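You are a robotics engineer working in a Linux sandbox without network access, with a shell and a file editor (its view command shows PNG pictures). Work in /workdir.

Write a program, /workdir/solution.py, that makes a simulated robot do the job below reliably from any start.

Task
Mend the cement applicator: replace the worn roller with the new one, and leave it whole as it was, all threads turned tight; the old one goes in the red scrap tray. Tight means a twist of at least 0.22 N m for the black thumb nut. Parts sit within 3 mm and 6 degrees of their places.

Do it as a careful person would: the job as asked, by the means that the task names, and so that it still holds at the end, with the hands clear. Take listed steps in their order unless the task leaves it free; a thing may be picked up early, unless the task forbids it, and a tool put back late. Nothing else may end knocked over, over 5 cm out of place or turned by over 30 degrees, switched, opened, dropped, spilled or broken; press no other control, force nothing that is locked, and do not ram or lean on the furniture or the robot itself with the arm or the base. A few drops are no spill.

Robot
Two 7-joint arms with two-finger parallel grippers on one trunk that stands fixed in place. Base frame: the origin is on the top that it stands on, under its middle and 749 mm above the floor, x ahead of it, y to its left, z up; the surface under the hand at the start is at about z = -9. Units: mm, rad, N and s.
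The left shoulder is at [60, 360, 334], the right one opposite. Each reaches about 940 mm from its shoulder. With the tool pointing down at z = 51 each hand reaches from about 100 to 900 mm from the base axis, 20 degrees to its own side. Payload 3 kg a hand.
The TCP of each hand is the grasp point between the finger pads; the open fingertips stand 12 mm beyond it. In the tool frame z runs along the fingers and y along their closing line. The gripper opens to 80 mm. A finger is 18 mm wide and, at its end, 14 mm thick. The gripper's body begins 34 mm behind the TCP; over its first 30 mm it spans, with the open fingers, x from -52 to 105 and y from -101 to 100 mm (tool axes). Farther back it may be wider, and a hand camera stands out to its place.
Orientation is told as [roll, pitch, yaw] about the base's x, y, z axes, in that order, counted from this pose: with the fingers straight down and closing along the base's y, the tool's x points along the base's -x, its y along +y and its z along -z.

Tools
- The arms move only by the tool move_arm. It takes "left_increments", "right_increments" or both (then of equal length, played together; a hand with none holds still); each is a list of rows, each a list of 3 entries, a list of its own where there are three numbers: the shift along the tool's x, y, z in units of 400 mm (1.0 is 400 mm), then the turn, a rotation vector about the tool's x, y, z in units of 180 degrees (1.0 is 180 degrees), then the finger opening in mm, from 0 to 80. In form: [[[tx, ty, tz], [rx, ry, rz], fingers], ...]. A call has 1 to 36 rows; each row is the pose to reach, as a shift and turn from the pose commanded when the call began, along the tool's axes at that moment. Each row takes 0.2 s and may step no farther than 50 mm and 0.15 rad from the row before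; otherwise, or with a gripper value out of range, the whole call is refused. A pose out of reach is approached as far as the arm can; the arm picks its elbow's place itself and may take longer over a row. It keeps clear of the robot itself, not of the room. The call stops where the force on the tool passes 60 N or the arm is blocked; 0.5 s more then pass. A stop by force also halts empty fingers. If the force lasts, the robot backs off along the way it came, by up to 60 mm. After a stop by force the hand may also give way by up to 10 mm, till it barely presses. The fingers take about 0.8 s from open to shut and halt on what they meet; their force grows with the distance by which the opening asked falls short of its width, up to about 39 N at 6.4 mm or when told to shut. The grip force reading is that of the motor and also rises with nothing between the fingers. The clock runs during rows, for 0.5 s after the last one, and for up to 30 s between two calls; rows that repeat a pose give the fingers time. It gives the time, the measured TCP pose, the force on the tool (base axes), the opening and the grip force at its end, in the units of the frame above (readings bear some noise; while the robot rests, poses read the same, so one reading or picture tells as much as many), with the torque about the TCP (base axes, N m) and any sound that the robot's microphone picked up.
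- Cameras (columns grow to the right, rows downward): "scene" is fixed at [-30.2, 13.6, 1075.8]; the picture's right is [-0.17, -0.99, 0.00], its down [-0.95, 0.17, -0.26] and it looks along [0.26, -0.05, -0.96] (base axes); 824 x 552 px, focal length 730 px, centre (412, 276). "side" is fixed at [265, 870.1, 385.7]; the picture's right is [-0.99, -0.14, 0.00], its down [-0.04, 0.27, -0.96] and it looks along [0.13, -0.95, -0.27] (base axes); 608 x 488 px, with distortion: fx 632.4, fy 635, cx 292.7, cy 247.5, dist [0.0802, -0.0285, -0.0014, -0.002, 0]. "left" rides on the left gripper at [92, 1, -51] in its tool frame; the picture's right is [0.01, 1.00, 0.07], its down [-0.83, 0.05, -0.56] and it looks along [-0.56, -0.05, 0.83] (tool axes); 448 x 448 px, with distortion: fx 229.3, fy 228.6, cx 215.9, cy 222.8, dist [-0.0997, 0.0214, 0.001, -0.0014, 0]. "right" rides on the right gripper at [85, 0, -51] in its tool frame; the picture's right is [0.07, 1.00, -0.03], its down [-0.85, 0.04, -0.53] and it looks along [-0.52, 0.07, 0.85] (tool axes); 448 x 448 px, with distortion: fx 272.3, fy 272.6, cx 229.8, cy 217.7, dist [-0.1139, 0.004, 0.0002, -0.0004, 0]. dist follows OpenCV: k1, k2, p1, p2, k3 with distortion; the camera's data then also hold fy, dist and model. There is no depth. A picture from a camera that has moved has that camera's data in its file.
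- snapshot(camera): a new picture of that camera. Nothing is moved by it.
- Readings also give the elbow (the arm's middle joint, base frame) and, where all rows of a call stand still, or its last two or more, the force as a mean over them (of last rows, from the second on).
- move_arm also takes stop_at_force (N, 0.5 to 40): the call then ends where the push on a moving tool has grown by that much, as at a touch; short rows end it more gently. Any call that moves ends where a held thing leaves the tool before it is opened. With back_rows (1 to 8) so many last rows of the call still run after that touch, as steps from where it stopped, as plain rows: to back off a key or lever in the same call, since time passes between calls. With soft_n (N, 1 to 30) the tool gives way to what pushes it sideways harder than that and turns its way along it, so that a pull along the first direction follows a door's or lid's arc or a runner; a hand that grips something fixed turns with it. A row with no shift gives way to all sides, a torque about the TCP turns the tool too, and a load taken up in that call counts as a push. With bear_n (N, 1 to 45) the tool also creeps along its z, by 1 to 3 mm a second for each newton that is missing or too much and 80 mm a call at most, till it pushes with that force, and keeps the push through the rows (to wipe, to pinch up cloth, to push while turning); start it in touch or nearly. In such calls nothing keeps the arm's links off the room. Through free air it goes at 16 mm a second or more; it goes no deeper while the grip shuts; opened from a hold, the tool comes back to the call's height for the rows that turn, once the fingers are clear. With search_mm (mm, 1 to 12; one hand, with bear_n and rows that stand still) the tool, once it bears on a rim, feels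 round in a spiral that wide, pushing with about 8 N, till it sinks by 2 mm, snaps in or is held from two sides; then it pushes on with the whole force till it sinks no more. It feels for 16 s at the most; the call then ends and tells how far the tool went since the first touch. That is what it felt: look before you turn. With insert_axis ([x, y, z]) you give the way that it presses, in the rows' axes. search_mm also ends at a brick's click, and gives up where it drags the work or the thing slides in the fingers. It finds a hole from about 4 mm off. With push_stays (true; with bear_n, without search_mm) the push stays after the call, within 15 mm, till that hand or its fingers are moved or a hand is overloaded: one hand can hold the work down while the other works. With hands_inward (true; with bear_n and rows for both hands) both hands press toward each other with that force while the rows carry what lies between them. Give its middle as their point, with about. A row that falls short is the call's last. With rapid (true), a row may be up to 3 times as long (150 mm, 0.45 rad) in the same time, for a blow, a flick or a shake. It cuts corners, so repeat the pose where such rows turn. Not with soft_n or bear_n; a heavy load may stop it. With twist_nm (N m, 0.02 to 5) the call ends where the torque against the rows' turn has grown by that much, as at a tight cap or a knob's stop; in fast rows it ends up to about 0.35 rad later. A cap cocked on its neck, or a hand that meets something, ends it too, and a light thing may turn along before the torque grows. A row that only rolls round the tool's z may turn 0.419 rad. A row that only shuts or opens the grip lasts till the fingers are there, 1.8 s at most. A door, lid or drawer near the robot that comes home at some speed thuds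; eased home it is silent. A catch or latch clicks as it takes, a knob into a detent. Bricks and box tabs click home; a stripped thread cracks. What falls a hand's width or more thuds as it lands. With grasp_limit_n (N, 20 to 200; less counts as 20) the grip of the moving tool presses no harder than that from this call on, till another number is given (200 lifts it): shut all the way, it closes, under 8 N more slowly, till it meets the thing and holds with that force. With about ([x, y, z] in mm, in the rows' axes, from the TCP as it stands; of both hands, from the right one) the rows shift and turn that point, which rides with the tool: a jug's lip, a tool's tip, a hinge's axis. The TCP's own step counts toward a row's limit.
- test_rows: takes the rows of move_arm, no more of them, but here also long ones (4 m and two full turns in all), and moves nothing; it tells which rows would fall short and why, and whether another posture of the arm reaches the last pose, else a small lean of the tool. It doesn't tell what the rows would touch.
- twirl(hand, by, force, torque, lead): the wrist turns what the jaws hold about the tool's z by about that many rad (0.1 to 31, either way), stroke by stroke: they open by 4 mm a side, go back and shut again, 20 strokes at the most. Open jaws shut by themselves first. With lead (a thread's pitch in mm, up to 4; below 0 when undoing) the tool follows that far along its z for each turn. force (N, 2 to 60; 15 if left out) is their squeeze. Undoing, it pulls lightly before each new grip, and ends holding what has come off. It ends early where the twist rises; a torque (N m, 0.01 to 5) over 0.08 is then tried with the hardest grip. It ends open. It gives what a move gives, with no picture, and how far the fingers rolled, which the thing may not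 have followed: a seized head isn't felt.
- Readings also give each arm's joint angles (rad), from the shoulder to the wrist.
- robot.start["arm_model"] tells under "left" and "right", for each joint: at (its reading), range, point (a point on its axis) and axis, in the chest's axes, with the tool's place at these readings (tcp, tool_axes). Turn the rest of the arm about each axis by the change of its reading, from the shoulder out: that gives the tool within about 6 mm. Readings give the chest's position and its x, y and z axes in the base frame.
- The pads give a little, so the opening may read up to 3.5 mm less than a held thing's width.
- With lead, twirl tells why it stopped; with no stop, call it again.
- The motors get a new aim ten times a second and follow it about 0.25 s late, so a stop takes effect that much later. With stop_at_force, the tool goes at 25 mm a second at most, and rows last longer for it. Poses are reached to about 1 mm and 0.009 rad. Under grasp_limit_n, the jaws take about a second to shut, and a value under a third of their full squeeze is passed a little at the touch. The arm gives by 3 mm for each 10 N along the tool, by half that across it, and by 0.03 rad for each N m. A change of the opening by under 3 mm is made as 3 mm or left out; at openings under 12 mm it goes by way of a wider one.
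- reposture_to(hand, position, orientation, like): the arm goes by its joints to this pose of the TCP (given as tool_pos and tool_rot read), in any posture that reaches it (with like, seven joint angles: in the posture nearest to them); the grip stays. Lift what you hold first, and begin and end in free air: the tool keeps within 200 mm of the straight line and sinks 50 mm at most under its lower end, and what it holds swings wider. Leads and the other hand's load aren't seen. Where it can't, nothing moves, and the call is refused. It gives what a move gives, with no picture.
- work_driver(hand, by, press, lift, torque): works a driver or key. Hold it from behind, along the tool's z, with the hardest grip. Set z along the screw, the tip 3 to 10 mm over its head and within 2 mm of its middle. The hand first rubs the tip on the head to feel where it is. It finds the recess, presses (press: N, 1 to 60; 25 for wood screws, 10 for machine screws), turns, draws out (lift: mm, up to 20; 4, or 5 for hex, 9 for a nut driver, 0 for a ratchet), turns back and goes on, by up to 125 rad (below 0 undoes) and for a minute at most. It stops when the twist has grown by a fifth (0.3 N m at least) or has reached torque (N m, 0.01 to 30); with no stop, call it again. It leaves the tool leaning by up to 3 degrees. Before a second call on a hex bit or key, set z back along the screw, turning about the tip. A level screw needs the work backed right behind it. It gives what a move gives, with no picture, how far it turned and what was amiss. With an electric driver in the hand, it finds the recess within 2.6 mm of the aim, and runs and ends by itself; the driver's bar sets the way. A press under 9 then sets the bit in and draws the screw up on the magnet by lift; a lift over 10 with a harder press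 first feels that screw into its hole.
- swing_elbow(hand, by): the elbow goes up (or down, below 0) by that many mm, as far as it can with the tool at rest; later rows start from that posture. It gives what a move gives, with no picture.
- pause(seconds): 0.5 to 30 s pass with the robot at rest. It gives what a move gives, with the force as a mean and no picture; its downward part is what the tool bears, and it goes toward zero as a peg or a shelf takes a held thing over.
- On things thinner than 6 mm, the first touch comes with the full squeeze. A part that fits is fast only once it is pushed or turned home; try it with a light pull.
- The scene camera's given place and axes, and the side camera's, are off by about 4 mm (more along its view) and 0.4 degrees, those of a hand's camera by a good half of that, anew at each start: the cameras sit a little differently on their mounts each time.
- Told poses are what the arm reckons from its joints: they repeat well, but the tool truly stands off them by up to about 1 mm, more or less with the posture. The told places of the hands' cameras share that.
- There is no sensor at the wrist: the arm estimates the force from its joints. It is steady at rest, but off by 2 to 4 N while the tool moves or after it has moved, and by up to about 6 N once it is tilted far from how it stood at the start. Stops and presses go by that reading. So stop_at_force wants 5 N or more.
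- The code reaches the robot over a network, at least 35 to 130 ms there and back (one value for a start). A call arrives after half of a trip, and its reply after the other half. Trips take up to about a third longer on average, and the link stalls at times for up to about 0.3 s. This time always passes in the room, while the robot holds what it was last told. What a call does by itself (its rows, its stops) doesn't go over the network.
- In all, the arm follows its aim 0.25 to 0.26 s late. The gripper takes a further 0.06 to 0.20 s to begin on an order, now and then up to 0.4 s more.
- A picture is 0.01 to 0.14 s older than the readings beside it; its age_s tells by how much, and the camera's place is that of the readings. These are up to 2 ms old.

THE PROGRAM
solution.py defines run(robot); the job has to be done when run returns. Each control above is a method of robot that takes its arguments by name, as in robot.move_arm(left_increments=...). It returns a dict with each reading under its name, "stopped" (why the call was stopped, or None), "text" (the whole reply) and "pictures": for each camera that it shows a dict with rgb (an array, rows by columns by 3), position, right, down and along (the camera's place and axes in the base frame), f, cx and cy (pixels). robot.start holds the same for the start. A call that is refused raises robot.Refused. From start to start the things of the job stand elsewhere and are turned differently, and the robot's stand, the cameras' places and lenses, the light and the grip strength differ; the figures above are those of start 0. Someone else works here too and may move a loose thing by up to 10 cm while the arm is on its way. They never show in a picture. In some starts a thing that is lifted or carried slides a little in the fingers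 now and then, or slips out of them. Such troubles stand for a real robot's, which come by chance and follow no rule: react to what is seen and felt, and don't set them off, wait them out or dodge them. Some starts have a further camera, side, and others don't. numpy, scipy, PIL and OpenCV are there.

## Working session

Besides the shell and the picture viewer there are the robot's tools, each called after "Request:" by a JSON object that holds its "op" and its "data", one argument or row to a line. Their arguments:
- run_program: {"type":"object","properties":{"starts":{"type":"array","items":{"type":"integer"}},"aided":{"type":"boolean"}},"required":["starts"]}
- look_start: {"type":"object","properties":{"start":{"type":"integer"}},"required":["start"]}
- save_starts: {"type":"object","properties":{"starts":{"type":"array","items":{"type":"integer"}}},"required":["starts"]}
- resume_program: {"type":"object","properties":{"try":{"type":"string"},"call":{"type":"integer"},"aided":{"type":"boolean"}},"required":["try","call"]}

Start 0 reads:
clock: 0.0
left_tool_pos: [569.9, 299.8, 365.3]
left_tool_rot: [0.0, 0.0, 0.0]
left_wrist_force: [-0.2, -0.1, 0.0]
left_ft_torque: [0.03, 0.0, 0.0]
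left_gripper_width: 79.9
left_finger_force: 0.0
left_joint angles: [0.093, -0.126, 0.024, 2.128, 0.003, 1.14, 0.115]
left_elbow: [101.9, 354.0, 658.1]
right_tool_pos: [560.3, -191.5, 335.3]
right_tool_rot: [0.0, 0.0, 0.0]
right_wrist_force: [0.0, 0.1, 0.0]
right_ft_torque: [-0.01, 0.0, 0.01]
right_gripper_width: 79.9
right_finger_force: 0.1
right_joint angles: [0.225, -0.061, 0.098, 2.131, 0.007, 1.07, 0.319]
right_elbow: [120.1, -337.9, 654.1]
chest position: [0.1, -0.2, 334.0]
chest axes: [[1.0, 0.0, 0.0], [0.0, 1.0, 0.0], [0.0, 0.0, 1.0]]
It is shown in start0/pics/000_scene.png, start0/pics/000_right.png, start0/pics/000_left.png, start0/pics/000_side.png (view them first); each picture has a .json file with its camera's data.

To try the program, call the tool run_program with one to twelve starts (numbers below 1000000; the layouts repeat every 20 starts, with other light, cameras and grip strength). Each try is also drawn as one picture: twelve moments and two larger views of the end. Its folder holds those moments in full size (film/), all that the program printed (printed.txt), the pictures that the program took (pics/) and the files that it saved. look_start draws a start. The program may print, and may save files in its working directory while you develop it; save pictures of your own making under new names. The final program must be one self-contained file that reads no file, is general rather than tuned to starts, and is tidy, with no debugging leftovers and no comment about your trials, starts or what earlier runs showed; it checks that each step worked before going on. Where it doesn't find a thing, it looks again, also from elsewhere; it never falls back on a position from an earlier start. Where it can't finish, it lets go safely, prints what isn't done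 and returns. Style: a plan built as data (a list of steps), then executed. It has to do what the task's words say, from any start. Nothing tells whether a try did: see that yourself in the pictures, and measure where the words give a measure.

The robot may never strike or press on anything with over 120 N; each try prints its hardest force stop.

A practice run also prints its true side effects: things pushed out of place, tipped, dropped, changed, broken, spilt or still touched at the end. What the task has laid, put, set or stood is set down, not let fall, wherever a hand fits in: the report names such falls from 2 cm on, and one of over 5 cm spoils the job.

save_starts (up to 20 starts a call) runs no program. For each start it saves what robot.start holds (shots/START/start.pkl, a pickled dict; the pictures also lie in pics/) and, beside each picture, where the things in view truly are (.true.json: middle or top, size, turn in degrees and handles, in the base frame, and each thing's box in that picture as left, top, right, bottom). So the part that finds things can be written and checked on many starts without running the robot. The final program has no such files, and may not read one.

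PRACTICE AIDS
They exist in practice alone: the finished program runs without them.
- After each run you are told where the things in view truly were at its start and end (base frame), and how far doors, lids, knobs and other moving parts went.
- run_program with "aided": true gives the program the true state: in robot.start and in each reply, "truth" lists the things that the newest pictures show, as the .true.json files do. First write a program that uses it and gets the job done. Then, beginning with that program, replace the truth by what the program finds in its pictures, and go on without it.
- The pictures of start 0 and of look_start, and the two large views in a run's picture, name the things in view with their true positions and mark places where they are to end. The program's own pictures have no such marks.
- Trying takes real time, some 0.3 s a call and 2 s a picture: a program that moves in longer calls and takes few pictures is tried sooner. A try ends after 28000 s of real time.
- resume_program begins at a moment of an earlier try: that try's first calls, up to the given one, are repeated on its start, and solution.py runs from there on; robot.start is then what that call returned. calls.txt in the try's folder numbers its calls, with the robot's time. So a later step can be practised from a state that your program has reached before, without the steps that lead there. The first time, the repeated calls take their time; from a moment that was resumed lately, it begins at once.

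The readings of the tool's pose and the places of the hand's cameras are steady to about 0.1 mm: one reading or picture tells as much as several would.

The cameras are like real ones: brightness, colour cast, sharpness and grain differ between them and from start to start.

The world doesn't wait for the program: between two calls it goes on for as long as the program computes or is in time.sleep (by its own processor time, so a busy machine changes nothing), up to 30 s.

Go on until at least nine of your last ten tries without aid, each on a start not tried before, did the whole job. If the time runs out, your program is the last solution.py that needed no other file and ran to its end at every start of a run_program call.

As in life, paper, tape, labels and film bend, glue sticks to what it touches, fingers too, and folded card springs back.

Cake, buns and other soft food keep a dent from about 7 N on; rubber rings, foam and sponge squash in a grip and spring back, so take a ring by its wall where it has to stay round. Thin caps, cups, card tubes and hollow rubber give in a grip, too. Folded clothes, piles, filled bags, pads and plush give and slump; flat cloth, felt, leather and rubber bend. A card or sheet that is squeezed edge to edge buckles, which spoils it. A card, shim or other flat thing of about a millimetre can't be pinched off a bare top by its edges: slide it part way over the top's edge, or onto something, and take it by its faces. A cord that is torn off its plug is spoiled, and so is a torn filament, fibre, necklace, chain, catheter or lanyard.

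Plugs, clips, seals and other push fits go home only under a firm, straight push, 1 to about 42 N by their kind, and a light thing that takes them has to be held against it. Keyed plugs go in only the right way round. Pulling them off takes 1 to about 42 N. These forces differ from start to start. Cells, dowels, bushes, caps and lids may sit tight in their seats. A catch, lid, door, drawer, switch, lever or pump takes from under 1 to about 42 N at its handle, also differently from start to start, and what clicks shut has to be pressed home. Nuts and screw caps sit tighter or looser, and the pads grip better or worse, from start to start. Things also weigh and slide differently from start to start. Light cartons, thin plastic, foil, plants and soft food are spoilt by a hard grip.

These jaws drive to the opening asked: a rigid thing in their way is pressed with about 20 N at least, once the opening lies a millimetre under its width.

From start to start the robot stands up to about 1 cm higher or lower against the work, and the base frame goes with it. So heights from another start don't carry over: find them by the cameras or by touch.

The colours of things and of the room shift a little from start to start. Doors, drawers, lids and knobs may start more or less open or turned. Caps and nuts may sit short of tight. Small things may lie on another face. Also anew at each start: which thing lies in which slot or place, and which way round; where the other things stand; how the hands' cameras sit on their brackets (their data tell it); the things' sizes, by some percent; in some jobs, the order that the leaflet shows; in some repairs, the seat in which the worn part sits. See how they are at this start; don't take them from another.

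```bash
cd /workdir; ls -laR . | head -50; cat start0/pics/*.json
```

```text
.:
total 16
drwxr-xr-x  4 agent agent 4096 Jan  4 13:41 .
drwxr-xr-x 22 root  root  4096 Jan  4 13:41 ..
drwxr-xr-x  2 agent agent 4096 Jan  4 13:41 pics
drwxr-xr-x  3 agent agent 4096 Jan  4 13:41 start0

./pics:
total 8
drwxr-xr-x 2 agent agent 4096 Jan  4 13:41 .
drwxr-xr-x 4 agent agent 4096 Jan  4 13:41 ..

./start0:
total 12
drwxr-xr-x 3 agent agent 4096 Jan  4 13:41 .
drwxr-xr-x 4 agent agent 4096 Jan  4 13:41 ..
drwxr-xr-x 2 agent agent 4096 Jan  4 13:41 pics

./start0/pics:
total 1720
drwxr-xr-x 2 agent agent   4096 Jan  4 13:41 .
drwxr-xr-x 3 agent agent   4096 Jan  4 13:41 ..
-rw-r--r-- 1 agent agent    272 Jan  1  1970 000_left.json
-rw-r--r-- 1 agent agent 297031 Jan  1  1970 000_left.png
-rw-r--r-- 1 agent agent    273 Jan  1  1970 000_right.json
-rw-r--r-- 1 agent agent 304005 Jan  1  1970 000_right.png
-rw-r--r-- 1 agent agent    195 Jan  1  1970 000_scene.json
-rw-r--r-- 1 agent agent 658948 Jan  1  1970 000_scene.png
-rw-r--r-- 1 agent agent    274 Jan  1  1970 000_side.json
-rw-r--r-- 1 agent agent 470594 Jan  1  1970 000_side.png
{"position": [477.9, 301.6, 417.3], "right": [-0.0099, 0.9977, -0.0676], "down": [0.83, 0.046, 0.5558], "along": [0.5577, -0.0506, -0.8285], "f": 229.3, "cx": 215.9, "cy": 222.8, "fy": 228.6, "dist": [-0.0997, 0.0214, 0.001, -0.0014, 0], "model": "radial", "age_s": 0.036}{"position": [476.0, -190.7, 386.5], "right": [-0.0715, 0.9968, 0.0332], "down": [0.8478, 0.0432, 0.5286], "along": [0.5254, 0.066, -0.8482], "f": 272.3, "cx": 229.8, "cy": 217.7, "fy": 272.6, "dist": [-0.1139, 0.004, 0.0002, -0.0004, 0], "model": "radial", "age_s": 0.042}{"position": [-30.2, 13.6, 1075.8], "right": [-0.1719, -0.9851, 0.0], "down": [-0.9504, 0.1659, -0.2629], "along":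 [0.259, -0.0452, -0.9648], "f": 729.9, "cx": 412.0, "cy": 276.0, "age_s": 0.032}{"position": [265.0, 870.1, 385.7], "right": [-0.9906, -0.1365, 0.0], "down": [-0.037, 0.2684, -0.9626], "along": [0.1314, -0.9536, -0.2709], "f": 632.4, "cx": 292.7, "cy": 247.5, "fy": 635.0, "dist": [0.0802, -0.0285, -0.0014, -0.002, 0], "model": "radial", "age_s": 0.033}
```

View /workdir/start0/pics/000_scene.png

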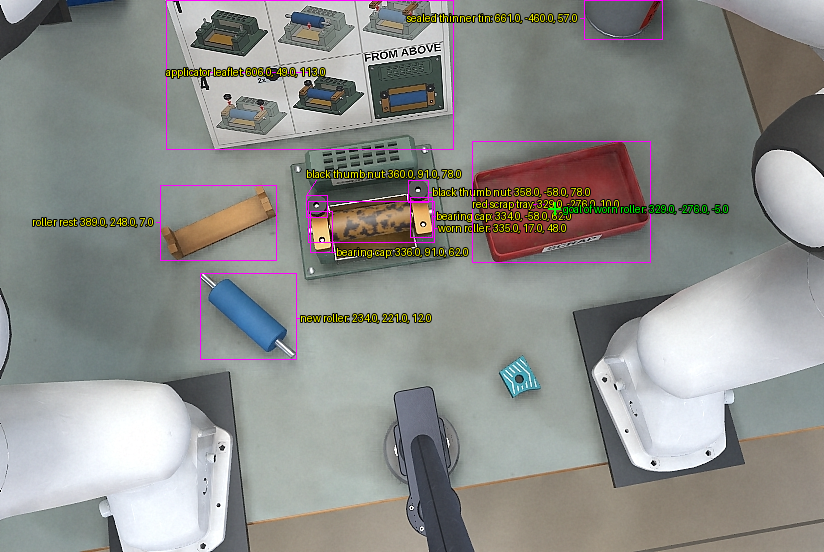

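View /workdir/start0/pics/000_right.png

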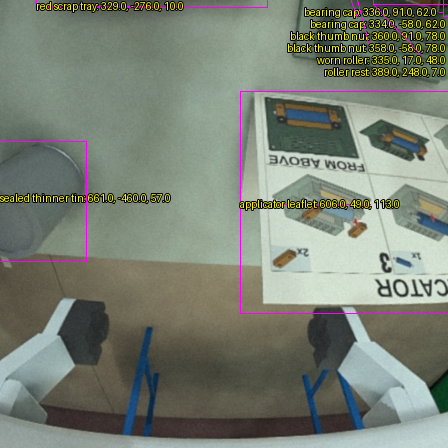

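View /workdir/start0/pics/000_left.png

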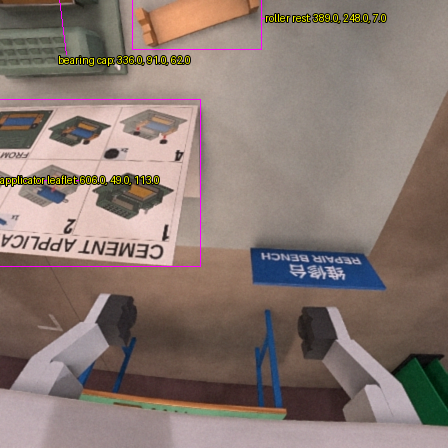

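View /workdir/start0/pics/000_side.png

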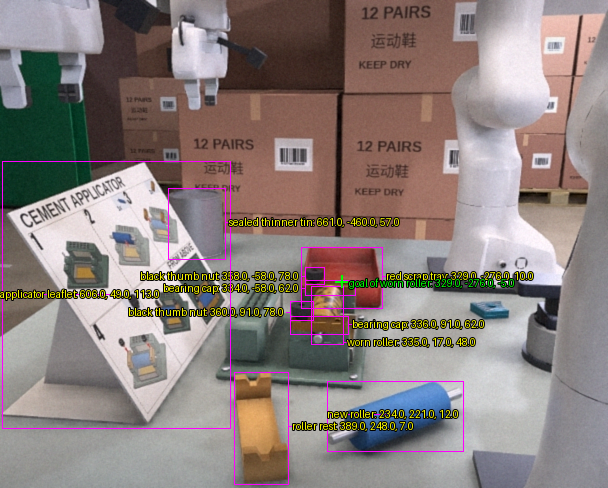

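Request:
{"op": "save_starts", "data": {
  "starts": [0,1,2,3,4,5,6,7,8,9,10,11,12,13,14,15,16,17,18,19]
}}

```text
shots/0: start.pkl, pics/000_scene.true.json, pics/000_right.true.json, pics/000_left.true.json, pics/000_side.true.json
shots/1: start.pkl, pics/000_scene.true.json, pics/000_right.true.json, pics/000_left.true.json, pics/000_side.true.json
shots/2: start.pkl, pics/000_scene.true.json, pics/000_right.true.json, pics/000_left.true.json, pics/000_side.true.json
shots/3: start.pkl, pics/000_scene.true.json, pics/000_right.true.json, pics/000_left.true.json, pics/000_side.true.json
shots/4: start.pkl, pics/000_scene.true.json, pics/000_right.true.json, pics/000_left.true.json, pics/000_side.true.json
shots/5: start.pkl, pics/000_scene.true.json, pics/000_right.true.json, pics/000_left.true.json, pics/000_side.true.json
shots/6: start.pkl, pics/000_scene.true.json, pics/000_right.true.json, pics/000_left.true.json, pics/000_side.true.json
shots/7: start.pkl, pics/000_scene.true.json, pics/000_right.true.json, pics/000_left.true.json, pics/000_side.true.json
shots/8: start.pkl, pics/000_scene.true.json, pics/000_right.true.json, pics/000_left.true.json, pics/000_side.true.json
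shots/9: start.pkl, pics/000_scene.true.json, pics/000_right.true.json, pics/000_left.true.json, pics/000_side.true.json
shots/10: start.pkl, pics/000_scene.true.json, pics/000_right.true.json, pics/000_left.true.json, pics/000_side.true.json
shots/11: start.pkl, pics/000_scene.true.json, pics/000_right.true.json, pics/000_left.true.json, pics/000_side.true.json
shots/12: start.pkl, pics/000_scene.true.json, pics/000_right.true.json, pics/000_left.true.json, pics/000_side.true.json
shots/13: start.pkl, pics/000_scene.true.json, pics/000_right.true.json, pics/000_left.true.json, pics/000_side.true.json
shots/14: start.pkl, pics/000_scene.true.json, pics/000_right.true.json, pics/000_left.true.json, pics/000_side.true.json
shots/15: start.pkl, pics/000_scene.true.json, pics/000_right.true.json, pics/000_left.true.json, pics/000_side.true.json
shots/16: start.pkl, pics/000_scene.true.json, pics/000_right.true.json, pics/000_left.true.json, pics/000_side.true.json
shots/17: start.pkl, pics/000_scene.true.json, pics/000_right.true.json, pics/000_left.true.json, pics/000_side.true.json
shots/18: start.pkl, pics/000_scene.true.json, pics/000_right.true.json, pics/000_left.true.json, pics/000_side.true.json
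shots/19: start.pkl, pics/000_scene.true.json, pics/000_right.true.json, pics/000_left.true.json, pics/000_side.true.json
```

```bash
cd /workdir; cat shots/0/pics/000_scene.true.json; echo; ls shots/0/pics; python3 -c "
import pickle
d=pickle.load(open('shots/0/start.pkl','rb'))
for k,v in d.items():
    if k=='pictures':
        for c,p in v.items(): print(c,{a:(b if a!='rgb' else b.shape) for a,b in p.items()})
    else: print(k,repr(v))
"; nproc; free -g; python3 -V; pip list 2>/dev/null
```

```text
{"time_s": 0.0, "things": [{"name": "new roller", "centre": [234.0, 221.0, 12.0], "size": [188.0, 44.0, 44.0], "yaw": 39.0, "tilt": 0, "foot_top_z": [-9.0, 34.0], "box": [200, 273, 296, 359]}, {"name": "bearing cap", "centre": [336.0, 91.0, 62.0], "size": [24.0, 75.0, 14.0], "yaw": -91.0, "tilt": 0, "foot_top_z": [55.0, 69.0], "box": [310, 211, 332, 252]}, {"name": "bearing cap", "centre": [334.0, -58.0, 62.0], "size": [24.0, 75.0, 14.0], "yaw": -91.0, "tilt": 0, "foot_top_z": [55.0, 69.0], "box": [410, 197, 432, 237]}, {"name": "black thumb nut", "centre": [360.0, 91.0, 78.0], "size": [30.0, 30.0, 19.0], "yaw": -91.0, "tilt": 0, "foot_top_z": [69.0, 88.0], "box": [306, 195, 327, 217]}, {"name": "black thumb nut", "centre": [358.0, -58.0, 78.0], "size": [30.0, 30.0, 19.0], "yaw": -91.0, "tilt": 0, "foot_top_z": [69.0, 88.0], "box": [408, 180, 428, 202]}, {"name": "worn roller", "centre": [335.0, 17.0, 48.0], "size": [188.0, 44.0, 44.0], "yaw": -91.0, "tilt": 0, "foot_top_z": [26.0, 70.0], "box": [308, 201, 434, 242]}, {"name": "applicator scrap", "top": [329.0, -276.0, -5.0], "size": [238.0, 132.0], "yaw": -87.0}, {"name": "applicator leaflet", "centre": [606.0, 49.0, 113.0], "size": [389.0, 178.0, 246.0], "yaw": -91.0, "tilt": 0, "foot_top_z": [-9.0, 236.0], "box": [166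, 0, 453, 149]}, {"name": "sealed thinner tin", "centre": [661.0, -460.0, 57.0], "size": [117.0, 117.0, 133.0], "yaw": -8.0, "tilt": 0, "foot_top_z": [-9.0, 123.0], "box": [584, 0, 662, 39]}, {"name": "roller rest", "centre": [389.0, 248.0, 7.0], "size": [167.0, 44.0, 34.0], "yaw": -74.0, "tilt": 0, "foot_top_z": [-9.0, 24.0], "box": [160, 185, 276, 260]}, {"name": "red scrap tray", "centre": [329.0, -276.0, 10.0], "size": [244.0, 139.0, 40.0], "yaw": -87.0, "tilt": 0, "foot_top_z": [-9.0, 30.0], "box": [472, 141, 650, 262]}]}
000_left.json
000_left.png
000_left.true.json
000_right.json
000_right.png
000_right.true.json
000_scene.json
000_scene.png
000_scene.true.json
000_side.json
000_side.png
000_side.true.json
stopped None
text 'clock: 0.0\nleft_tool_pos: [569.9, 299.8, 365.3]\nleft_tool_rot: [0.0, 0.0, 0.0]\nleft_wrist_force: [-0.2, -0.1, 0.0]\nleft_ft_torque: [0.03, 0.0, 0.0]\nleft_gripper_width: 79.9\nleft_finger_force: 0.0\nleft_joint angles: [0.093, -0.126, 0.024, 2.128, 0.003, 1.14, 0.115]\nleft_elbow: [101.9, 354.0, 658.1]\nright_tool_pos: [560.3, -191.5, 335.3]\nright_tool_rot: [0.0, 0.0, 0.0]\nright_wrist_force: [0.0, 0.1, 0.0]\nright_ft_torque: [-0.01, 0.0, 0.01]\nright_gripper_width: 79.9\nright_finger_force: 0.1\nright_joint angles: [0.225, -0.061, 0.098, 2.131, 0.007, 1.07, 0.319]\nright_elbow: [120.1, -337.9, 654.1]\nchest position: [0.1, -0.2, 334.0]\nchest axes: [[1.0, 0.0, 0.0], [0.0, 1.0, 0.0], [0.0, 0.0, 1.0]]'
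clock 0.0
left_tool_pos [569.9, 299.8, 365.3]
left_tool_rot [0.0, 0.0, 0.0]
left_wrist_force [-0.2, -0.1, 0.0]
left_ft_torque [0.03, 0.0, 0.0]
left_gripper_width 79.9
left_finger_force 0.0
left_joint angles [0.093, -0.126, 0.024, 2.128, 0.003, 1.14, 0.115]
left_elbow [101.9, 354.0, 658.1]
right_tool_pos [560.3, -191.5, 335.3]
right_tool_rot [0.0, 0.0, 0.0]
right_wrist_force [0.0, 0.1, 0.0]
right_ft_torque [-0.01, 0.0, 0.01]
right_gripper_width 79.9
right_finger_force 0.1
right_joint angles [0.225, -0.061, 0.098, 2.131, 0.007, 1.07, 0.319]
right_elbow [120.1, -337.9, 654.1]
chest position [0.1, -0.2, 334.0]
chest axes [[1.0, 0.0, 0.0], [0.0, 1.0, 0.0], [0.0, 0.0, 1.0]]
scene {'position': array([ -30.2,   13.6, 1075.8]), 'right': array([-0.1719, -0.9851,  0.    ]), 'down': array([-0.9504,  0.1659, -0.2629]), 'along': array([ 0.259 , -0.0452, -0.9648]), 'f': 729.9, 'cx': 412.0, 'cy': 276.0, 'age_s': 0.032, 'rgb': (552, 824, 3)}
right {'position': array([ 476. , -190.7,  386.5]), 'right': array([-0.0715,  0.9968,  0.0332]), 'down': array([0.8478, 0.0432, 0.5286]), 'along': array([ 0.5254,  0.066 , -0.8482]), 'f': 272.3, 'cx': 229.8, 'cy': 217.7, 'fy': 272.6, 'dist': array([-0.1139,  0.004 ,  0.0002, -0.0004,  0.    ]), 'model': 'radial', 'age_s': 0.042, 'rgb': (448, 448, 3)}
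left {'position': array([477.9, 301.6, 417.3]), 'right': array([-0.0099,  0.9977, -0.0676]), 'down': array([0.83  , 0.046 , 0.5558]), 'along': array([ 0.5577, -0.0506, -0.8285]), 'f': 229.3, 'cx': 215.9, 'cy': 222.8, 'fy': 228.6, 'dist': array([-0.0997,  0.0214,  0.001 , -0.0014,  0.    ]), 'model': 'radial', 'age_s': 0.036, 'rgb': (448, 448, 3)}
side {'position': array([265. , 870.1, 385.7]), 'right': array([-0.9906, -0.1365,  0.    ]), 'down': array([-0.037 ,  0.2684, -0.9626]), 'along': array([ 0.1314, -0.9536, -0.2709]), 'f': 632.4, 'cx': 292.7, 'cy': 247.5, 'fy': 635.0, 'dist': array([ 0.0802, -0.0285, -0.0014, -0.002 ,  0.    ]), 'model': 'radial', 'age_s': 0.033, 'rgb': (488, 608, 3)}
arm_model {'left': {'at': [0.0925, -0.12601, 0.02409, 2.12791, 0.00297, 1.13953, 0.11467], 'range': [[-2.86234, 2.86234], [-1.72788, 1.72788], [-2.86234, 2.86234], [0.10472, 3.03687], [-2.86234, 2.86234], [-0.57596, 3.12414], [-3.64774, 2.07694]], 'point': [[60.0, 360.0, 0.0], [60.0, 360.0, 0.0], [20.4, 363.7, 313.5], [101.7, 354.1, 323.9], [482.5, 309.9, 238.4], [482.5, 309.9, 238.4], [570.0, 299.8, 131.5]], 'axis': [[0.0, 0.0, -1.0], [0.0923, 0.9957, 0.0], [0.1252, -0.0116, -0.9921], [0.1161, 0.9932, 0.003], [-0.9026, 0.1042, 0.4178], [0.1149, 0.9934, 0.0004], [-0.0003, -0.0004, 1.0]], 'slides': [False, False, False, False, False, False, False], 'tcp': [570.0, 299.9, 31.5], 'tool_axes': [[-1.0, 0.0004, -0.0003], [0.0004, 1.0, 0.0004], [0.0003, 0.0004, -1.0]]}, 'right': {'at': [0.2255, -0.06021, 0.09774, 2.13192, 0.00681, 1.06936, 0.31992], 'range': [[-2.86234, 2.86234], [-1.72788, 1.72788], [-2.86234, 2.86234], [0.10472, 3.03687], [-2.86234, 2.86234], [-0.57596, 3.12414], [-3.64774, 2.07694]], 'point': [[60.0, -360.0, 0.0], [60.0, -360.0, 0.0], [41.5, -364.3, 315.5], [119.5, -338.1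, 320.4], [476.7, -219.2, 208.3], [476.7, -219.2, 208.3], [560.3, -191.5, 101.3]], 'axis': [[0.0, 0.0, 1.0], [-0.2236, 0.9747, 0.0], [-0.0587, -0.0135, 0.9982], [-0.3174, 0.9483, -0.0059], [0.8326, 0.2757, -0.4804], [-0.3144, 0.9493, 0.0001], [0.0003, 0.0002, -1.0]], 'slides': [False, False, False, False, False, False, False], 'tcp': [560.3, -191.5, 1.3], 'tool_axes': [[-1.0, 0.0001, -0.0003], [0.0001, 1.0, 0.0002], [0.0003, 0.0002, -1.0]]}}
2
               total        used        free      shared  buff/cache   available
Mem:               3           0           3           0           0           3
Swap:              0           0           0
Python 3.13.15
```

```bash
cd /workdir; mkdir -p v; python3 -c "
import pickle,numpy as np
from PIL import Image
for b in range(5):
    ims=[pickle.load(open(f'shots/{i}/start.pkl','rb'))['pictures']['scene']['rgb'] for i in range(b*4,b*4+4)]
    print([i.shape for i in ims])
    Image.fromarray(np.vstack([np.hstack(ims[:2]),np.hstack(ims[2:])])).save(f'v/sc{b}.png')
"
```

```text
[(552, 824, 3), (552, 824, 3), (552, 824, 3), (552, 824, 3)]
[(552, 824, 3), (552, 824, 3), (552, 824, 3), (552, 824, 3)]
[(552, 824, 3), (552, 824, 3), (552, 824, 3), (552, 824, 3)]
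[(552, 824, 3), (552, 824, 3), (552, 824, 3), (552, 824, 3)]
[(552, 824, 3), (552, 824, 3), (552, 824, 3), (552, 824, 3)]
```

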